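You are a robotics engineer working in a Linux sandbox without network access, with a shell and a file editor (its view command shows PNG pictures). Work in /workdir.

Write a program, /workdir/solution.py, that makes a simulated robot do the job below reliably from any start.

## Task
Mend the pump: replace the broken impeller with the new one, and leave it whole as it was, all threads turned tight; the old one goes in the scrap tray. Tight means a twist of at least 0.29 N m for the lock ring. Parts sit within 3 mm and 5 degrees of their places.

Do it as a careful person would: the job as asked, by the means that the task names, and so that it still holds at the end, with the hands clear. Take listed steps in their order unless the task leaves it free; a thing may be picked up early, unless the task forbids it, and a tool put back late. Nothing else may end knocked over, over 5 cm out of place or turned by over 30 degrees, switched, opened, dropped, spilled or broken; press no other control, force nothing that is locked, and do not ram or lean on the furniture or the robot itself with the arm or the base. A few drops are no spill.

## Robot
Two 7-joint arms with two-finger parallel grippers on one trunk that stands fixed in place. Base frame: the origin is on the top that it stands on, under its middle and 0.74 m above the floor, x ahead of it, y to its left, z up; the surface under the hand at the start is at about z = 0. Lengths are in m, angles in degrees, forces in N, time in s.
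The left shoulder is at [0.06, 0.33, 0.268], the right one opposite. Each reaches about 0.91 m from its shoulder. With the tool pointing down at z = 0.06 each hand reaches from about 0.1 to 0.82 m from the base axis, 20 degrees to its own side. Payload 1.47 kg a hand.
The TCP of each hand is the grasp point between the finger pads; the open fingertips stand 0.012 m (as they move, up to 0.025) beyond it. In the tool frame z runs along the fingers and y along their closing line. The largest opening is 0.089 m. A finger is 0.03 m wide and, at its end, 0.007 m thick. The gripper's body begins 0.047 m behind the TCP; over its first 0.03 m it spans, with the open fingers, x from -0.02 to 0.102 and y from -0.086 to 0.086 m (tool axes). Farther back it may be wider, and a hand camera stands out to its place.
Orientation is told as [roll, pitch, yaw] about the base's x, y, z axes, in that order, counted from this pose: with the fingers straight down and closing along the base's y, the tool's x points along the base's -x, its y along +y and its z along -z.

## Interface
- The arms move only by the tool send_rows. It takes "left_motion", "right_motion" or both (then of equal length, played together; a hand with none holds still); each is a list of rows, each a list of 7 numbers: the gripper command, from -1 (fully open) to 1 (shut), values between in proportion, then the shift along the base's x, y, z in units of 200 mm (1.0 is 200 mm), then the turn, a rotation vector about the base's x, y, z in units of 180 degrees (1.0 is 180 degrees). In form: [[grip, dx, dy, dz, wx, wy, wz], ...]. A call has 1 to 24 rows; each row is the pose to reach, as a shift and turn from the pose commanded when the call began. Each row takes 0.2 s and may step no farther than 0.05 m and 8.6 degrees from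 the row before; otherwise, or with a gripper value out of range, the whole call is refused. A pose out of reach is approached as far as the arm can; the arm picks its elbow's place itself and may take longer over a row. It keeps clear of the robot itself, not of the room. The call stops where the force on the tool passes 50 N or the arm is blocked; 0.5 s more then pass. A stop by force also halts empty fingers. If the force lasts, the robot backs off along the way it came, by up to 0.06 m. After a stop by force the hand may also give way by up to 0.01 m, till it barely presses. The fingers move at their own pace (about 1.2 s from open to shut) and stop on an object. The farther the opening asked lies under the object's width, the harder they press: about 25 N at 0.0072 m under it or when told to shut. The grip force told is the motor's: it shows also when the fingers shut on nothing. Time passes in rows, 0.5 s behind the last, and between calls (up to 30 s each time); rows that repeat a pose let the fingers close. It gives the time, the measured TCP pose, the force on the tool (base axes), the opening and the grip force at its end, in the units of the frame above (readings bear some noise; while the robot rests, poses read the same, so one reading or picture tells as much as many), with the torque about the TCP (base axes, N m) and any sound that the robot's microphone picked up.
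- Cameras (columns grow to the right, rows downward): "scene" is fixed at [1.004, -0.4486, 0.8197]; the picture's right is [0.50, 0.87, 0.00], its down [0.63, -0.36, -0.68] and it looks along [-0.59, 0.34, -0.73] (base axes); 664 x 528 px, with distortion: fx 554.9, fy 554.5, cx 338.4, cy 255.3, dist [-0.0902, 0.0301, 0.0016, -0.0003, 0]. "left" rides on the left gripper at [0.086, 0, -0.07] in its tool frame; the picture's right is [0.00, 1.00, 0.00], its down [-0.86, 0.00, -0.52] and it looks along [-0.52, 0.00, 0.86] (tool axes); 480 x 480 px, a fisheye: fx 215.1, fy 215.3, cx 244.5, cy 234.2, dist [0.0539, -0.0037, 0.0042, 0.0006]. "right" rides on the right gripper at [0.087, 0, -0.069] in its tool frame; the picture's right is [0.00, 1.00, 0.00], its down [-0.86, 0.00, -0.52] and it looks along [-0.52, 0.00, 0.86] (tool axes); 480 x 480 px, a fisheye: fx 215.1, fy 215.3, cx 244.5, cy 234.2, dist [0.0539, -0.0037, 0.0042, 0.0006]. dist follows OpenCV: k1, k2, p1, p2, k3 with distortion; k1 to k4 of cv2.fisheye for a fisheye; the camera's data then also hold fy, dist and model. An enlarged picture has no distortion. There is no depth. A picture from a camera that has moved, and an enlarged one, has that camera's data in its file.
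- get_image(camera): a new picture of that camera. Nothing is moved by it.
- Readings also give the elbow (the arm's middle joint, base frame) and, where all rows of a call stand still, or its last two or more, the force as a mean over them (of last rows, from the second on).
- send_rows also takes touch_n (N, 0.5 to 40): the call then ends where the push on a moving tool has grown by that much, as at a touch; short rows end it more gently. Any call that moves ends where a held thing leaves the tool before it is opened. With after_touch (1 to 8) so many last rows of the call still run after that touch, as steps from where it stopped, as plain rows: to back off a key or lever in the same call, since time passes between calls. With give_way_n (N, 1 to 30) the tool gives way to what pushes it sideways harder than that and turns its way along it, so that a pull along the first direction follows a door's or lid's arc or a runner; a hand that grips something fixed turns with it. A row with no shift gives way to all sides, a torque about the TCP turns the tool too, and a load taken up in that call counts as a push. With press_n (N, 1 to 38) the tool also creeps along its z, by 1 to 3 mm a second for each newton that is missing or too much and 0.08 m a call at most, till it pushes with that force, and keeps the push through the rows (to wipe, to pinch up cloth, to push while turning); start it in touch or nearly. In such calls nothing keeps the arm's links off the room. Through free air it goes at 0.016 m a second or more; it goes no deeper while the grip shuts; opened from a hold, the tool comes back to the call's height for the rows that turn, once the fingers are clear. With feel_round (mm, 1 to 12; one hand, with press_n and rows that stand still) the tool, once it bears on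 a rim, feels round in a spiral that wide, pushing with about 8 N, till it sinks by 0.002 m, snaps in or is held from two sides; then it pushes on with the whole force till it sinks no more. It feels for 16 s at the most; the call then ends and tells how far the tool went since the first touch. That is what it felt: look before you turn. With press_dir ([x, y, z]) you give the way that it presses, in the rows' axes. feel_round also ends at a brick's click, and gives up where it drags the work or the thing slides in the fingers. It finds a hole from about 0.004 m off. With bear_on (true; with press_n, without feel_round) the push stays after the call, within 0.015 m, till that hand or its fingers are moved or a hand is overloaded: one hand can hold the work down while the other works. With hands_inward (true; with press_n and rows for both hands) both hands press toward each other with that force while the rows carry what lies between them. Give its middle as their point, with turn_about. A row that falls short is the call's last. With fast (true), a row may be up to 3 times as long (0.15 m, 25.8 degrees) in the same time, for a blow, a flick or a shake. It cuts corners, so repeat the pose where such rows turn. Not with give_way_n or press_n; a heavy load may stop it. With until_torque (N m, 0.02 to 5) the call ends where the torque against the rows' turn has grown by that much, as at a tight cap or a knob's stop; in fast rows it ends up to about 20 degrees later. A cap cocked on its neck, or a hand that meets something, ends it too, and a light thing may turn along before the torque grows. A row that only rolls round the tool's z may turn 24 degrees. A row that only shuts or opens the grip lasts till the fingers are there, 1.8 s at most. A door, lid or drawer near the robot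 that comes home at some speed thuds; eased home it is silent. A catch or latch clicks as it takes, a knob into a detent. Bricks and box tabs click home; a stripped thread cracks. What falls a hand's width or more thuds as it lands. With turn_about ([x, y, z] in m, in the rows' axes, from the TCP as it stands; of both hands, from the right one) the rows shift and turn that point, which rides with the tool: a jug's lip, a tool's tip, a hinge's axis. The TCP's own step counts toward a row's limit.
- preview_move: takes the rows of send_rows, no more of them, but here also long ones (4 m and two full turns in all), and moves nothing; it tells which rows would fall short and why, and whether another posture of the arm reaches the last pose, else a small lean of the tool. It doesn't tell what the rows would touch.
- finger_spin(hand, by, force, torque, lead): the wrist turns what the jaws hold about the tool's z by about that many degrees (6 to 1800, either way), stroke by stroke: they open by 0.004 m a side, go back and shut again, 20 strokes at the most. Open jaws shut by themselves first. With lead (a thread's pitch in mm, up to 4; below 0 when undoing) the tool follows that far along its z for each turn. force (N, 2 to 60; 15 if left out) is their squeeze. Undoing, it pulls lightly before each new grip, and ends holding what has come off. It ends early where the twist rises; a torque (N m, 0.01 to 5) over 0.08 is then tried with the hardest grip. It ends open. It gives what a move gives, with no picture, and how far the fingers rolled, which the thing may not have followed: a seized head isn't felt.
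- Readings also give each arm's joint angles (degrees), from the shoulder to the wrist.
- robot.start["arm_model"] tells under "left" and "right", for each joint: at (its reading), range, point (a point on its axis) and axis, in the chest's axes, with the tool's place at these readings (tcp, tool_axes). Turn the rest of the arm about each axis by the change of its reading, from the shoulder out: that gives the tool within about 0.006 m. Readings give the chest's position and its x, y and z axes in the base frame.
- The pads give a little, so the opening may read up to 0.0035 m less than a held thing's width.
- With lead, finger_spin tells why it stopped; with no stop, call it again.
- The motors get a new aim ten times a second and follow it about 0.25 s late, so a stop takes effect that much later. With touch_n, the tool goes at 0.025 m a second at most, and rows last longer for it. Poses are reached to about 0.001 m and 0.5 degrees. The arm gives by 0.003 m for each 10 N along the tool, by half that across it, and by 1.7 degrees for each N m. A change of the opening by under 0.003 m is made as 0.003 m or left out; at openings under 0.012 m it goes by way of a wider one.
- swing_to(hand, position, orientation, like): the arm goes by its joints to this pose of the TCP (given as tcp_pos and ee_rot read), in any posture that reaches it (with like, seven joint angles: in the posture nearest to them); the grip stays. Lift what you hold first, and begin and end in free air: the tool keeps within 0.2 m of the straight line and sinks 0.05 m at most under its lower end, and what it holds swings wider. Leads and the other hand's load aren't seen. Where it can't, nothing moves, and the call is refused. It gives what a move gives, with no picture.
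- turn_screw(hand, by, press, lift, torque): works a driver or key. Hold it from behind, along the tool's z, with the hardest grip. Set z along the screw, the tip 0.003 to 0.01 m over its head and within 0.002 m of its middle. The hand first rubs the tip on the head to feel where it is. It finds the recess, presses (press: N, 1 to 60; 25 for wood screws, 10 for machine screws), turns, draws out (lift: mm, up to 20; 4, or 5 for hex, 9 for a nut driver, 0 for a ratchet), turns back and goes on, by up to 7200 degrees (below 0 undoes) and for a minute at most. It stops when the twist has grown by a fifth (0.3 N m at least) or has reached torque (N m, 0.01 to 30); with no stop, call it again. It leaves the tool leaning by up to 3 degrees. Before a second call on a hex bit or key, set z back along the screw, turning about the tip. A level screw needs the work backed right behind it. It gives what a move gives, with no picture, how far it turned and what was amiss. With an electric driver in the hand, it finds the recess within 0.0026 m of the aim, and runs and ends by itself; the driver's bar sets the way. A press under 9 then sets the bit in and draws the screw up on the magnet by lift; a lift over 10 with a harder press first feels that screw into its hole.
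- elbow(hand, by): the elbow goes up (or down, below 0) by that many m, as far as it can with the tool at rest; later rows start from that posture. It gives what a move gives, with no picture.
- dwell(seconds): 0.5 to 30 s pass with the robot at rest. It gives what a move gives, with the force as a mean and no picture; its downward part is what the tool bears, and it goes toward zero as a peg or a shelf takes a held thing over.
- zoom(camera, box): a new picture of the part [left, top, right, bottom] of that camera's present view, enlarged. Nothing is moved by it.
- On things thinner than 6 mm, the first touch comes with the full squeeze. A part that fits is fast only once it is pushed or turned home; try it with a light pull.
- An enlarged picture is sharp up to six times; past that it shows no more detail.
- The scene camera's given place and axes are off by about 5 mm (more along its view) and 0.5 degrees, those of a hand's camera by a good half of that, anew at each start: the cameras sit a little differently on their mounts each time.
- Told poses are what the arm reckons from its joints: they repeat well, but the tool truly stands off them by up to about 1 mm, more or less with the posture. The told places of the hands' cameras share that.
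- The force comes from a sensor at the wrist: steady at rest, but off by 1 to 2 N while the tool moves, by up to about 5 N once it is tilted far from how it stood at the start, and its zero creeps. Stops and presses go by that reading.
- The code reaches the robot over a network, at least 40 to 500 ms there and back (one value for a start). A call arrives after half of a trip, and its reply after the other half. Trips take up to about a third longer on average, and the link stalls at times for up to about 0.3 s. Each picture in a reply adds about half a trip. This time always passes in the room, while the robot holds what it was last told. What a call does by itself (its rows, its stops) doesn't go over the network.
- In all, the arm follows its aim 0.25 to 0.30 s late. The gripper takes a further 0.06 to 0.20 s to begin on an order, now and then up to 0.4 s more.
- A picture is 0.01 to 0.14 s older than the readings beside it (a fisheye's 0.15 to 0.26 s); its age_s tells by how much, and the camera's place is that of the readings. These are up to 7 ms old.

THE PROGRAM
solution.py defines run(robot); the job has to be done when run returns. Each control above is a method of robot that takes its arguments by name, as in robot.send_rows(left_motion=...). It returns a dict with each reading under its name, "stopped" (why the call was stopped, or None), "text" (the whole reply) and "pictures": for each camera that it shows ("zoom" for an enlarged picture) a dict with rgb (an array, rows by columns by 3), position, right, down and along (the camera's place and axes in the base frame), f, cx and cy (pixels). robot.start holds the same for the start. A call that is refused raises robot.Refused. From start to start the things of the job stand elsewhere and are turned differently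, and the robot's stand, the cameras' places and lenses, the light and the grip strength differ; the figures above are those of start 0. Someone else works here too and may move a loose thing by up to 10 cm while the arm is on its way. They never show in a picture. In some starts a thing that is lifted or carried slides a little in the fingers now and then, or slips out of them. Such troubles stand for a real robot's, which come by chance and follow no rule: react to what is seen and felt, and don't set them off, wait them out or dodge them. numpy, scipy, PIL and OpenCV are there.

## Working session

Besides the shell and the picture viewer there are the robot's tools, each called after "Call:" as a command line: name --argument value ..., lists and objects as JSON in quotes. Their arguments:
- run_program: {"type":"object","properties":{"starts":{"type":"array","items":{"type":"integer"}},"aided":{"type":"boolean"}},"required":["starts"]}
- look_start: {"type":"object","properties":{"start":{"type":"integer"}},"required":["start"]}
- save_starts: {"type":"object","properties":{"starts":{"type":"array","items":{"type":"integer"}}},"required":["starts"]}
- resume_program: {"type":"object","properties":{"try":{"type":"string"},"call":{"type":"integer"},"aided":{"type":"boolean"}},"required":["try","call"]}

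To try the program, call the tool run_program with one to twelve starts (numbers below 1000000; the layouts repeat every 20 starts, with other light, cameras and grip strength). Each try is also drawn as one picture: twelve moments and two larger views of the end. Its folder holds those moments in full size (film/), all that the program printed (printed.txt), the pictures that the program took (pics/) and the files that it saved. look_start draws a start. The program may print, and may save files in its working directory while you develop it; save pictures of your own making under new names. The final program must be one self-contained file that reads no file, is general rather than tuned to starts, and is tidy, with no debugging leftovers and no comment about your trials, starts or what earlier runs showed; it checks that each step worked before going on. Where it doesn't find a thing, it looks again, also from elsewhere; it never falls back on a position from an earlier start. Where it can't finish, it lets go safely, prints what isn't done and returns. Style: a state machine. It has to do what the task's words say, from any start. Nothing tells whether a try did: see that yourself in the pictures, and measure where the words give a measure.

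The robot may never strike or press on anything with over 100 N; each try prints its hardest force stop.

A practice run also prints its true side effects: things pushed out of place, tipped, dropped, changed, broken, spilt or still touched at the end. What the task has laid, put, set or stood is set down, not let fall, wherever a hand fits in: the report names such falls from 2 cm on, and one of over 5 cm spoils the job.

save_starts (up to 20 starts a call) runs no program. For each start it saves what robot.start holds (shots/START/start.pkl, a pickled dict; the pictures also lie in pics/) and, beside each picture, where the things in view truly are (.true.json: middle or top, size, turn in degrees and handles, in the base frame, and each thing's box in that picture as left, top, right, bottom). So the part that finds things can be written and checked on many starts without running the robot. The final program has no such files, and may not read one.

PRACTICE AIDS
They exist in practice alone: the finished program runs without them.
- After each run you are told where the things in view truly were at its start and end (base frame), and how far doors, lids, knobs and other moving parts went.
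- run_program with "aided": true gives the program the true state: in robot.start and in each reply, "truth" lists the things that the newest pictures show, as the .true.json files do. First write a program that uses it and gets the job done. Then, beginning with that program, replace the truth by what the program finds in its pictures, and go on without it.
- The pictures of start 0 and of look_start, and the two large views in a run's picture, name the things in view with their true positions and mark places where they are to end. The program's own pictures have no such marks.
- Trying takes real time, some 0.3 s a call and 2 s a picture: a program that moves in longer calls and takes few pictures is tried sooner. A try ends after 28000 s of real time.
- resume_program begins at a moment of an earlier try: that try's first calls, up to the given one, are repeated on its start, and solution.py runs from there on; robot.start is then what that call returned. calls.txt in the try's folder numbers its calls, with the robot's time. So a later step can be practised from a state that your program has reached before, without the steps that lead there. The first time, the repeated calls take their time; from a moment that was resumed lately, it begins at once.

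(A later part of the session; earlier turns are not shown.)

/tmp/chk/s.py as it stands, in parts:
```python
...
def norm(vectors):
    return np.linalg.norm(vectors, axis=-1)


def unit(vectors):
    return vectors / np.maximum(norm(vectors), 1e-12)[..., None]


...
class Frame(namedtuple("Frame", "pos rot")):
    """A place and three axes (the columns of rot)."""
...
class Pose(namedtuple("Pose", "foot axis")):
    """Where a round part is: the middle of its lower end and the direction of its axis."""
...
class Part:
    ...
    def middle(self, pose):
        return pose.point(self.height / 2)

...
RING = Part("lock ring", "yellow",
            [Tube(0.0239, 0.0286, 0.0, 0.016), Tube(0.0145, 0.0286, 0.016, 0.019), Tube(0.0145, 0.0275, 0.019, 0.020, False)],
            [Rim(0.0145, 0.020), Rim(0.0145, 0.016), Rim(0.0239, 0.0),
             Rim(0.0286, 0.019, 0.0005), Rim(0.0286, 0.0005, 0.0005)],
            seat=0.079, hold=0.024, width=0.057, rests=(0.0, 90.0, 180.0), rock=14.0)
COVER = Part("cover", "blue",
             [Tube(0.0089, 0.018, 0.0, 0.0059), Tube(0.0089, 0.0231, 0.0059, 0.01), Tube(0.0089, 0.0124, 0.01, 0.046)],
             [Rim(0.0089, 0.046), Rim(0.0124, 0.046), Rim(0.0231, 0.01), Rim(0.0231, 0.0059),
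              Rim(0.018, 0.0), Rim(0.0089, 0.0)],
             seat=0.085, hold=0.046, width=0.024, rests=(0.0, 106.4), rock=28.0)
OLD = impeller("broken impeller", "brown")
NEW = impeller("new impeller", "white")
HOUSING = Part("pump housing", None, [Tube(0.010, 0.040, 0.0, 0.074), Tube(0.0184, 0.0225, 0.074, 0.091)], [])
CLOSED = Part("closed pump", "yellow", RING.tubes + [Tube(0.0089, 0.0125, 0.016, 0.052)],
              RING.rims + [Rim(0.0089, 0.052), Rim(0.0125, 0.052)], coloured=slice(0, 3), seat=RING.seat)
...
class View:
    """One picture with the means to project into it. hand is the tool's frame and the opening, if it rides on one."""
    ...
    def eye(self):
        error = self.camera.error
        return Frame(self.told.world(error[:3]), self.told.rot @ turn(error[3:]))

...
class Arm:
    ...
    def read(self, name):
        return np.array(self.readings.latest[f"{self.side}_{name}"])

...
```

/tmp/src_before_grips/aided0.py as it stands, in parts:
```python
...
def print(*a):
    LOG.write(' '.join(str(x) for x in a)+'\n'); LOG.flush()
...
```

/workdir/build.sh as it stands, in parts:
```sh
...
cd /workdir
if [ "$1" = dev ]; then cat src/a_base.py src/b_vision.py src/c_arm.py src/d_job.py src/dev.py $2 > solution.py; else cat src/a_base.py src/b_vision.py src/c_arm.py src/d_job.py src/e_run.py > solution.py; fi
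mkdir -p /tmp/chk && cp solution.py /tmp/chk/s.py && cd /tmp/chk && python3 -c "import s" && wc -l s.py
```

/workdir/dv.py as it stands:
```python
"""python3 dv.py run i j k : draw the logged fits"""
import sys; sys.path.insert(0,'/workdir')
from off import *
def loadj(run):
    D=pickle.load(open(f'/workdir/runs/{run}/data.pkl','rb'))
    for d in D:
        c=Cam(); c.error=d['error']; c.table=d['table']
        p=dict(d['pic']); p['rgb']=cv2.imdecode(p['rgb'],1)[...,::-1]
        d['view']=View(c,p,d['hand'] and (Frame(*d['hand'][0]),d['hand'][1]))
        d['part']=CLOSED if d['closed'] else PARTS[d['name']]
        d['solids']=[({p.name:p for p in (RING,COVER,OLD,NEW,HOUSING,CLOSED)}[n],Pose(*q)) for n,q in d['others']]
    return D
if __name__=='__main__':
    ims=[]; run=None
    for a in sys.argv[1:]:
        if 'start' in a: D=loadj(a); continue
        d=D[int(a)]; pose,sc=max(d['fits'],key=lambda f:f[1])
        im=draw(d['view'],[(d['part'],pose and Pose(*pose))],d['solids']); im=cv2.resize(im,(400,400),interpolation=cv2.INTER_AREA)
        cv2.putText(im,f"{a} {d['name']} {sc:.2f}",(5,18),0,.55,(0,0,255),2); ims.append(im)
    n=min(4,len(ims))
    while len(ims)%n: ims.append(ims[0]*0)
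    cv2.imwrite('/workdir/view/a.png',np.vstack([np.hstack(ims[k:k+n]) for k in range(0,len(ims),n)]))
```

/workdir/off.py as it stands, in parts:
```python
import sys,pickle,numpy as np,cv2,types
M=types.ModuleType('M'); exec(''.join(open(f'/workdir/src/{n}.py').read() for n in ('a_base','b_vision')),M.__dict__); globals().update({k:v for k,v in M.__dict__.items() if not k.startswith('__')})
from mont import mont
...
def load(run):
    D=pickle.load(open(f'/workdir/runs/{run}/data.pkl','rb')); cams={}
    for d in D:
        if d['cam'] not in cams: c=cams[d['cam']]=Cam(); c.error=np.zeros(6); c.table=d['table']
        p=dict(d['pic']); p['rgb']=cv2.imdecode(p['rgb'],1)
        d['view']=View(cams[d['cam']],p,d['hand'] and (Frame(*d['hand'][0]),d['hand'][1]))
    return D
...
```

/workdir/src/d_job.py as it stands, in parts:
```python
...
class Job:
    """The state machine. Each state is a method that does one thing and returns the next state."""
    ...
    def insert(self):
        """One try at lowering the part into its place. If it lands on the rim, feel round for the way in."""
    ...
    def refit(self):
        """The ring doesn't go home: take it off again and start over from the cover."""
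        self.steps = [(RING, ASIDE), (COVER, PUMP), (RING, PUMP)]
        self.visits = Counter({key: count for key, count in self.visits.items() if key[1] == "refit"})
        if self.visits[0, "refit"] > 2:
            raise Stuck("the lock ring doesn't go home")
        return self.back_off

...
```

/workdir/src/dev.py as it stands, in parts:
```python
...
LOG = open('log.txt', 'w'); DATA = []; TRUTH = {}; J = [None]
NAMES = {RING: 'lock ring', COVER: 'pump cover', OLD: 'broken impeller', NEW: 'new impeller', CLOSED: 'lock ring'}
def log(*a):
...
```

View /workdir/view/a.png

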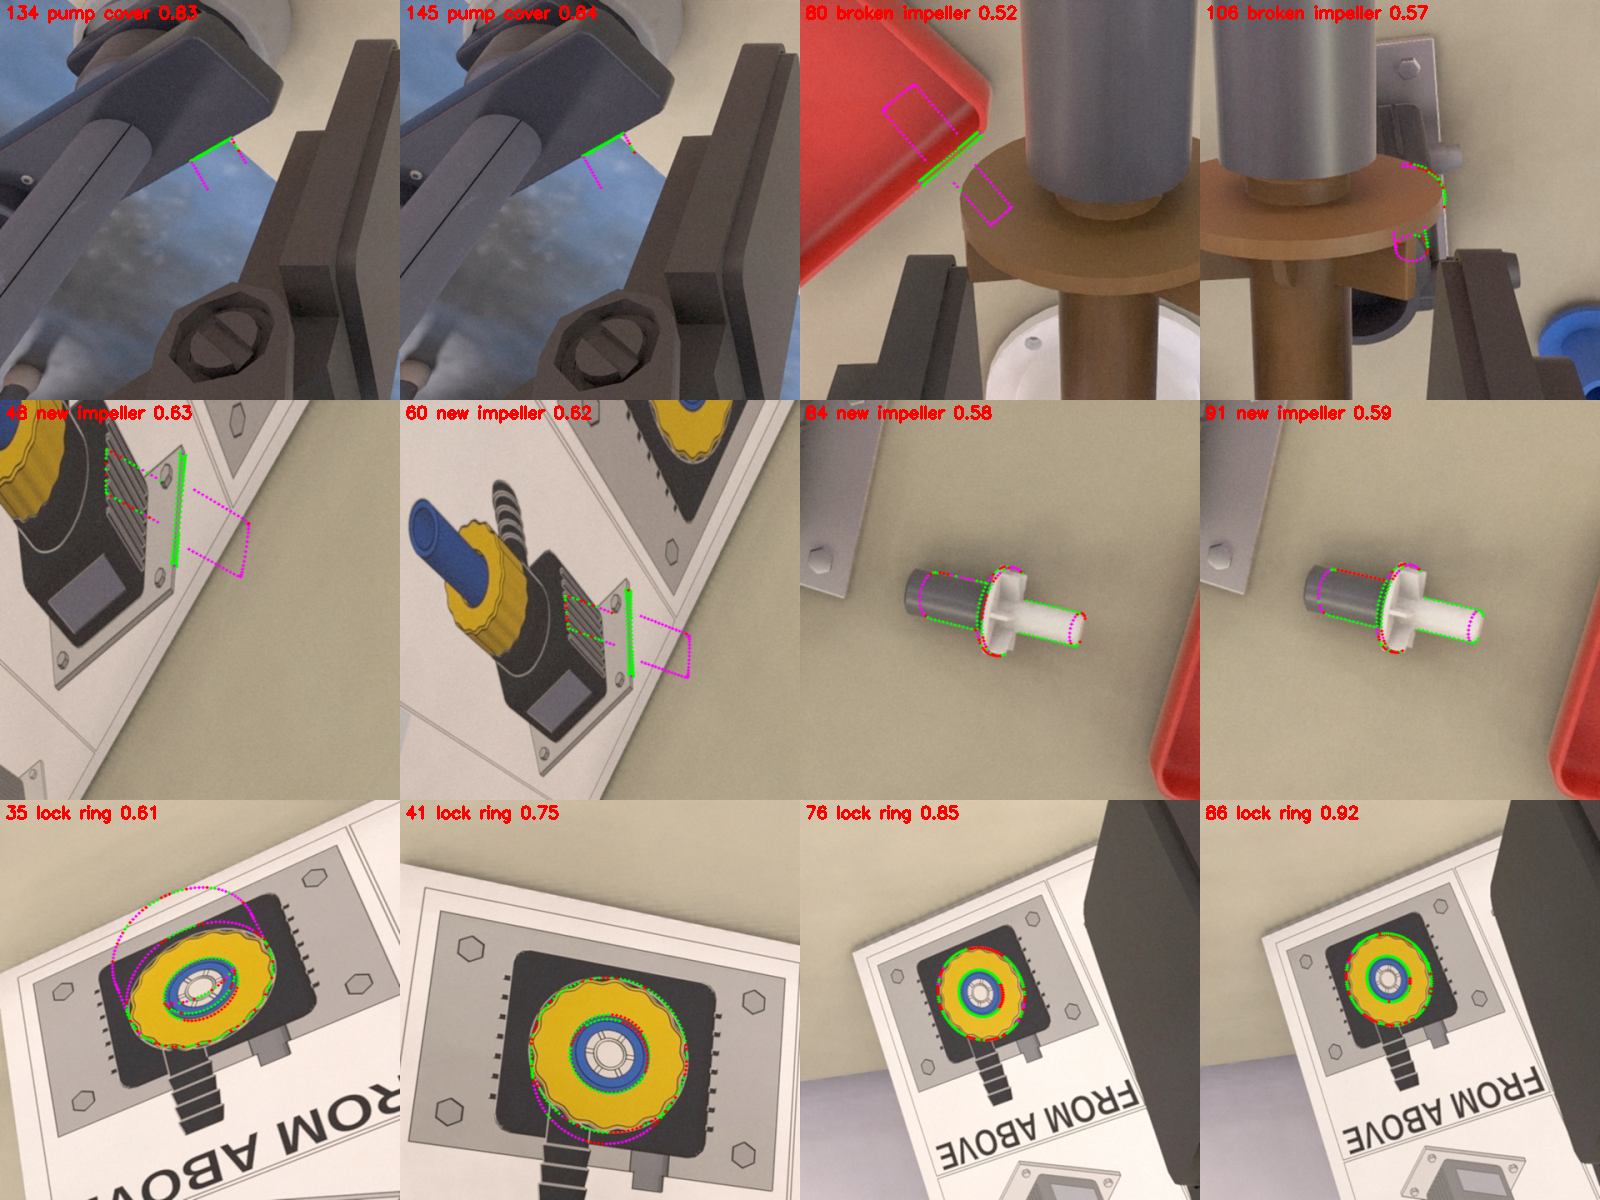

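```bash
cd /workdir && cat > /tmp/mkbench.py <<'EOF'
import sys,os,pickle,re; sys.path.insert(0,'/workdir')
from dv import *
B=[]
for run in sorted(os.listdir('/workdir/runs')):
    if run[:3] not in sys.argv[1:] or not os.path.exists(f'/workdir/runs/{run}/data.pkl'): continue
    raw=pickle.load(open(f'/workdir/runs/{run}/data.pkl','rb')); D=loadj(run)
    for i,(r,d) in enumerate(zip(raw,D)):
        if d['closed'] or not d['truth'] or d['pump'] is None: continue
        part,v,t=d['part'],d['view'],d['truth']
        if d['hand'] and d['hand'][1]<part.width+.004 and norm(part.middle(Pose(*d['first']))-d['hand'][0][0])<.08: continue
        first=Pose(*d['first']); c=np.array(t['centre']); m=part.middle(first)
        sight=unit(m-v.eye.pos); off=norm(np.cross(c-v.eye.pos,sight))
        fits=[(Pose(*p),s) for p,s in d['fits'] if p is not None]
        ok=[s for p,s in fits if norm(part.middle(p)-c)<.007 and abs(p.tilt-t['tilt'])<7]
        top=max([s for _,s in fits],default=0)
        if off<.025 and c[2]<.13: lab='here'
        elif off>.07 and top<.8 or run in('027_start1',) and i>34 or run=='027_start2' and 134<=i<=148: lab='away'
        else: continue
        if lab=='away' and top>.7 and run[:3]=='026' and run[9:] in('0','3'): continue
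        if lab=='here' and t['tilt']<5 and ok and max(ok)>.8 and i%6: continue
        r.update(run=run,i=i,lab=lab,was=(max(ok,default=0),top)); B.append(r)
pickle.dump(B,open('/tmp/bench.pkl','wb'))
import collections; print(collections.Counter((b['lab'],b['name']) for b in B))
EOF
python3 /tmp/mkbench.py 021 022 024 026 027
cat > /tmp/bench.py <<'EOF'
import sys,pickle,numpy as np,cv2,types,time,multiprocessing as mp
cv2.setNumThreads(1)
M=types.ModuleType('M'); src=''.join(open(f'/workdir/src/{n}.py').read() for n in ('a_base','b_vision','c_arm','d_job'))
for a in sys.argv[2:]:
    o,n=a.split('=>'); assert o in src,o; src=src.replace(o,n)
exec(src,M.__dict__); globals().update({k:v for k,v in M.__dict__.items() if not k.startswith('__')})
PARTS={'lock ring':RING,'pump cover':COVER,'broken impeller':OLD,'new impeller':NEW}
B=pickle.load(open('/tmp/bench.pkl','rb'))
def one(k):
    d=B[k]; c=types.SimpleNamespace(error=d['error'],table=d['table'],arm=None)
    p=dict(d['pic']); p['rgb']=cv2.imdecode(p['rgb'],1)[...,::-1]
    v=View(c,p,d['hand'] and (Frame(*d['hand'][0]),d['hand'][1])); c.close_up=lambda *a:v
    part=PARTS[d['name']]; j=Job.__new__(Job); j.pump=d['pump']; j.main=types.SimpleNamespace(camera=c if d['cam']!='scene' else None)
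    j.room=types.SimpleNamespace(is_covered=lambda p:False)
    j.hiding=lambda part:[({p.name:p for p in (RING,COVER,OLD,NEW,HOUSING,CLOSED)}[n],Pose(*q)) for n,q in d['others']]
    first=Pose(*d['first']); t=time.time(); M.LIKELY=.2
    f=j.sight(part,c,part.middle(first),None)
    ok=f.pose is not None and norm(part.middle(f.pose)-d['truth']['centre'])<.007 and abs(f.pose.tilt-d['truth']['tilt'])<7
    return ok,f.score,f.pose and tuple(f.pose),time.time()-t
with mp.Pool(2) as P: R=P.map(one,range(len(B)),4)
pickle.dump(R,open(f'/tmp/res_{sys.argv[1]}.pkl','wb'))
print(sys.argv[1:],'time %.1f'%np.mean([r[3] for r in R]))
for n in PARTS:
    good=[r[1] for r,b in zip(R,B) if b['name']==n and b['lab']=='here' and r[0]]
    wrong=sorted([(round(r[1],2),b['run'][1:].replace('_start','s'),b['i']) for r,b in zip(R,B) if b['name']==n and b['lab']=='here' and not r[0]],reverse=True)
    away=sorted([(round(r[1],2),b['run'][1:].replace('_start','s'),b['i']) for r,b in zip(R,B) if b['name']==n and b['lab']=='away' and not(b['run']=='027_start1')],reverse=True)
    print(f'{n:16s} good {len(good)} pct0/5/25/50',np.percentile(good,[0,5,25,50]).round(2),'\n    wrong',len(wrong),wrong[:7],'\n    away',len(away),away[:6])
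EOF
time OMP_NUM_THREADS=1 OPENBLAS_NUM_THREADS=1 python3 /tmp/bench.py base "SURE, LIKELY = 0.65=>SURE, LIKELY = 0.8"
```

```text
Counter({('here', 'new impeller'): 182, ('here', 'lock ring'): 134, ('away', 'broken impeller'): 127, ('here', 'broken impeller'): 109, ('away', 'lock ring'): 75, ('away', 'pump cover'): 63, ('away', 'new impeller'): 61, ('here', 'pump cover'): 59})
Still running in the background as job /tmp/bash_jobs.1000/e77ea3595b1d (pid 7491).
```

```bash
cd /workdir && grep -n "SET_DOWN \[1\]" runs/027_start0/log.txt | cut -c1-60; awk '$2>1003 && $2<1012' runs/027_start0/calls.txt | head -12;  awk '$2>1145 && $2<1150.5' runs/027_start9/calls.txt
```

```text
182: 686.9 SET_DOWN [1] right tcp [ 544.  -316.8  190.1] tw 
258: 896.9 SET_DOWN [1] right tcp [549.8 -75.5 166.2] tw 0 g
290:1018.6 SET_DOWN [1] right tcp [ 437.1 -178.9  190.2] tw 
460:1018.6 SET_DOWN [1] right tcp [ 437.1 -178.9  190.2] tw 
591 1003.8 s send_rows
592 1005.1 s send_rows
593 1006.4 s send_rows
594 1007.7 s send_rows
595 1009.0 s send_rows
596 1010.9 s send_rows
867 1146.0 s send_rows
868 1147.8 s send_rows
869 1149.0 s send_rows
870 1149.9 s send_rows
871 1150.1 s zoom
872 1150.4 s get_image
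```

```bash
cat /tmp/bash_jobs.1000/e77ea3595b1d/stdout /tmp/bash_jobs.1000/e77ea3595b1d/stderr; cd /workdir; awk '$2>1015 && $2<1020' runs/027_start0/calls.txt | head
```

```text
Counter({('here', 'new impeller'): 182, ('here', 'lock ring'): 134, ('away', 'broken impeller'): 127, ('here', 'broken impeller'): 109, ('away', 'lock ring'): 75, ('away', 'pump cover'): 63, ('away', 'new impeller'): 61, ('here', 'pump cover'): 59})
['base', 'SURE, LIKELY = 0.65=>SURE, LIKELY = 0.8'] time 1.6
lock ring        good 127 pct0/5/25/50 [0.45 0.6  0.89 0.91] 
    wrong 7 [(0.96, '26s3', 14), (0.93, '26s3', 73), (0.92, '26s3', 74), (0.92, '26s3', 72), (0.58, '27s16', 15), (0.55, '26s0', 100), (0.54, '27s16', 12)] 
    away 15 [(0.0, '27s6', 13), (0.0, '27s6', 12), (0.0, '27s2', 176), (0.0, '27s2', 175), (0.0, '27s2', 13), (0.0, '27s2', 12)]
pump cover       good 53 pct0/5/25/50 [0.35 0.82 0.86 0.9 ] 
    wrong 6 [(0.81, '22s8', 41), (0.0, '27s2', 133), (0.0, '27s2', 129), (0.0, '27s2', 128), (0.0, '26s0', 59), (0.0, '26s0', 58)] 
    away 63 [(0.85, '27s2', 140), (0.84, '27s2', 145), (0.83, '27s2', 134), (0.82, '27s2', 148), (0.42, '26s14', 42), (0.39, '27s2', 131)]
broken impeller  good 82 pct0/5/25/50 [0.4  0.54 0.86 0.91] 
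    wrong 27 [(1.0, '26s18', 37), (0.99, '26s18', 34), (0.99, '26s18', 33), (0.96, '26s18', 36), (0.92, '24s11', 18), (0.92, '22s9', 17), (0.85, '21s17', 21)] 
    away 127 [(0.63, '26s3', 33), (0.61, '26s3', 38), (0.59, '26s3', 34), (0.59, '26s3', 24), (0.57, '27s9', 23), (0.55, '26s3', 28)]
new impeller     good 144 pct0/5/25/50 [0.38 0.72 0.77 0.84] 
    wrong 38 [(0.94, '26s3', 54), (0.85, '24s14', 11), (0.84, '27s16', 33), (0.83, '26s3', 56), (0.8, '26s3', 55), (0.78, '21s17', 27), (0.77, '24s5', 23)] 
    away 61 [(0.87, '26s0', 45), (0.85, '26s0', 31), (0.74, '26s0', 35), (0.69, '27s9', 51), (0.66, '27s9', 73), (0.66, '27s9', 58)]

real	10m50.782s
user	21m5.024s
sys	0m3.289s
598 1015.1 s send_rows
599 1017.4 s send_rows
600 1018.6 s send_rows
601 1018.9 s zoom
602 1019.8 s preview_move
```

```bash
cd /workdir && wc -l src/* && cat build.sh && cat src/a_base.py
```

```text
  176 src/a_base.py
   95 src/aided0.py
  437 src/b_vision.py
  134 src/c_arm.py
   21 src/cam0.py
  733 src/d_job.py
   92 src/dev.py
   16 src/e2.py
   66 src/e3.py
    4 src/e_run.py
   19 src/hook_drop.py
   98 src/motion0.py
 1891 total
#!/bin/bash
# ./build.sh            final program;  ./build.sh dev [hookfile]  with harness
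cd /workdir
if [ "$1" = dev ]; then cat src/a_base.py src/b_vision.py src/c_arm.py src/d_job.py src/dev.py $2 > solution.py; else cat src/a_base.py src/b_vision.py src/c_arm.py src/d_job.py src/e_run.py > solution.py; fi
mkdir -p /tmp/chk && cp solution.py /tmp/chk/s.py && cd /tmp/chk && python3 -c "import s" && wc -l s.py
"""Mend the pump: take it apart, scrap the broken impeller, fit the new one and close it tight."""
import math
from collections import Counter, namedtuple
from functools import cached_property

import cv2
import numpy as np
from scipy import ndimage
from scipy.spatial.transform import Rotation

# Lengths are in m, angles in degrees, forces in N and torques in N m.

# ---------------------------------------------------------------------------- geometry

UP = np.array([0.0, 0.0, 1.0])
TOOL_DOWN = np.diag([-1.0, 1.0, -1.0])


def norm(vectors):
    return np.linalg.norm(vectors, axis=-1)


def unit(vectors):
    return vectors / np.maximum(norm(vectors), 1e-12)[..., None]


def at(point, z):
    return np.array([point[0], point[1], z], float)


def apart(a, b):
    """Distance as seen from above."""
    return norm((np.asarray(a) - b)[..., :2])


def wrap(angle):
    return (angle + 180.0) % 360.0 - 180.0


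def heading(vector):
    return math.degrees(math.atan2(vector[1], vector[0]))


def angle_between(a, b):
    return math.degrees(math.atan2(norm(np.cross(a, b)), a @ b))


def turn(vector):
    return Rotation.from_rotvec(vector, degrees=True).as_matrix()


def turn_of(matrix):
    return Rotation.from_matrix(matrix).as_rotvec(degrees=True)


def swing(a, b):
    """The shortest turn that takes direction a to direction b."""
    return turn(unit(np.cross(a, b) + [1e-9, 0.0, 0.0]) * angle_between(a, b))


def ramp(value, zero, one):
    return np.clip((value - zero) / (one - zero), 0.0, 1.0)


class Frame(namedtuple("Frame", "pos rot")):
    """A place and three axes (the columns of rot)."""

    def local(self, points):
        return (points - self.pos) @ self.rot

    def world(self, points):
        return self.pos + points @ self.rot.T

    def moved(self, shift):
        return Frame(self.pos + shift, self.rot)

    def at_height(self, z):
        return Frame(at(self.pos, z), self.rot)

    def is_like(self, other, distance, angle):
        return norm(self.pos - other.pos) < distance and norm(turn_of(self.rot @ other.rot.T)) < angle


class Pose(namedtuple("Pose", "foot axis")):
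    """Where a round part is: the middle of its lower end and the direction of its axis."""

    def point(self, height):
        return self.foot + self.axis * height

    def moved(self, shift):
        return Pose(self.foot + shift, self.axis)

    def within(self, frame):
        return Pose(frame.local(self.foot), self.axis @ frame.rot)

    def out_of(self, frame):
        return Pose(frame.world(self.foot), frame.rot @ self.axis)

    @property
    def tilt(self):
        return angle_between(self.axis, UP)

    @property
    def frame(self):
        return Frame(self.foot, swing(UP, self.axis))


# ---------------------------------------------------------------------------- the parts

Tube = namedtuple("Tube", "bore radius bottom top smooth", defaults=[True])
Rim = namedtuple("Rim", "radius height slack", defaults=[0.0])


class Part:
    """A solid of revolution: a stack of tubes, and the rims that show as edges in a picture."""

    def __init__(self, name, colour, tubes, rims, coloured=slice(None), seat=0.0, hold=0.0, width=0.0,
                 rests=(0.0,), rock=0.0):
        self.name, self.colour, self.tubes, self.rims = name, colour, tubes, rims
        self.height = max(tube.top for tube in tubes)
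        self.radius = max(tube.radius for tube in tubes)
        self.coloured = tubes[coloured]
        self.seat = seat      # height of its foot in the pump
        self.hold = hold      # height of the TCP over its foot in a good grip
        self.width = width    # opening of the fingers in that grip
        self.rests = rests    # tilts at which it stays put on a table
        self.rock = rock      # how far off such a tilt it still rocks into it

    def middle(self, pose):
        return pose.point(self.height / 2)

    def lowest(self, pose):
        level = math.hypot(*pose.axis[:2])
        return min(pose.point(h)[2] - tube.radius * level for tube in self.tubes for h in (tube.bottom, tube.top))

    def highest(self, pose):
        return -self.lowest(Pose(-pose.foot, -pose.axis))

    def contains(self, pose, points):
        height = (points - pose.foot) @ pose.axis
        radius = norm(points - pose.foot - height[..., None] * pose.axis)
        skin = 0.0003
        return np.any([(radius >= t.bore + skin * (t.bore > 0)) & (radius < t.radius - skin)
                       & (height > t.bottom) & (height < t.top) for t in self.tubes], axis=0)

    def centred(self, point, axis):
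        return Pose(point - axis * self.height / 2, axis)


def impeller(name, colour):
    """A dark rotor on a neck, a disc with vanes and a stem with a chamfered end."""
    tubes = [Tube(0.0, 0.008, 0.0, 0.001, False), Tube(0.0, 0.009, 0.001, 0.0296),
             Tube(0.0, 0.006, 0.0296, 0.0336, False), Tube(0.0, 0.0166, 0.0336, 0.0357),
             Tube(0.0, 0.015, 0.0357, 0.043, False), Tube(0.0, 0.00605, 0.043, 0.0679),
             Tube(0.0, 0.005, 0.0679, 0.069, False)]
    rims = [Rim(0.0087, 0.0005, 0.0004), Rim(0.0166, 0.0336, 0.0002), Rim(0.0166, 0.0357, 0.0002),
            Rim(0.00605, 0.0679, 0.0002)]
    return Part(name, colour, tubes, rims, coloured=slice(3, None), seat=0.040, hold=0.076, width=0.012,
                rests=(0.0, 77.0), rock=7.0)


RING = Part("lock ring", "yellow",
            [Tube(0.0239, 0.0286, 0.0, 0.016), Tube(0.0145, 0.0286, 0.016, 0.019), Tube(0.0145, 0.0275, 0.019, 0.020, False)],
            [Rim(0.0145, 0.020), Rim(0.0145, 0.016), Rim(0.0239, 0.0),
             Rim(0.0286, 0.019, 0.0005), Rim(0.0286, 0.0005, 0.0005)],
            seat=0.079, hold=0.024, width=0.057, rests=(0.0, 90.0, 180.0), rock=14.0)
COVER = Part("cover", "blue",
             [Tube(0.0089, 0.018, 0.0, 0.0059), Tube(0.0089, 0.0231, 0.0059, 0.01), Tube(0.0089, 0.0124, 0.01, 0.046)],
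             [Rim(0.0089, 0.046), Rim(0.0124, 0.046), Rim(0.0231, 0.01), Rim(0.0231, 0.0059),
              Rim(0.018, 0.0), Rim(0.0089, 0.0)],
             seat=0.085, hold=0.046, width=0.024, rests=(0.0, 106.4), rock=28.0)
OLD = impeller("broken impeller", "brown")
NEW = impeller("new impeller", "white")
HOUSING = Part("pump housing", None, [Tube(0.010, 0.040, 0.0, 0.074), Tube(0.0184, 0.0225, 0.074, 0.091)], [])
CLOSED = Part("closed pump", "yellow", RING.tubes + [Tube(0.0089, 0.0125, 0.016, 0.052)],
              RING.rims + [Rim(0.0089, 0.052), Rim(0.0125, 0.052)], coloured=slice(0, 3), seat=RING.seat)
```

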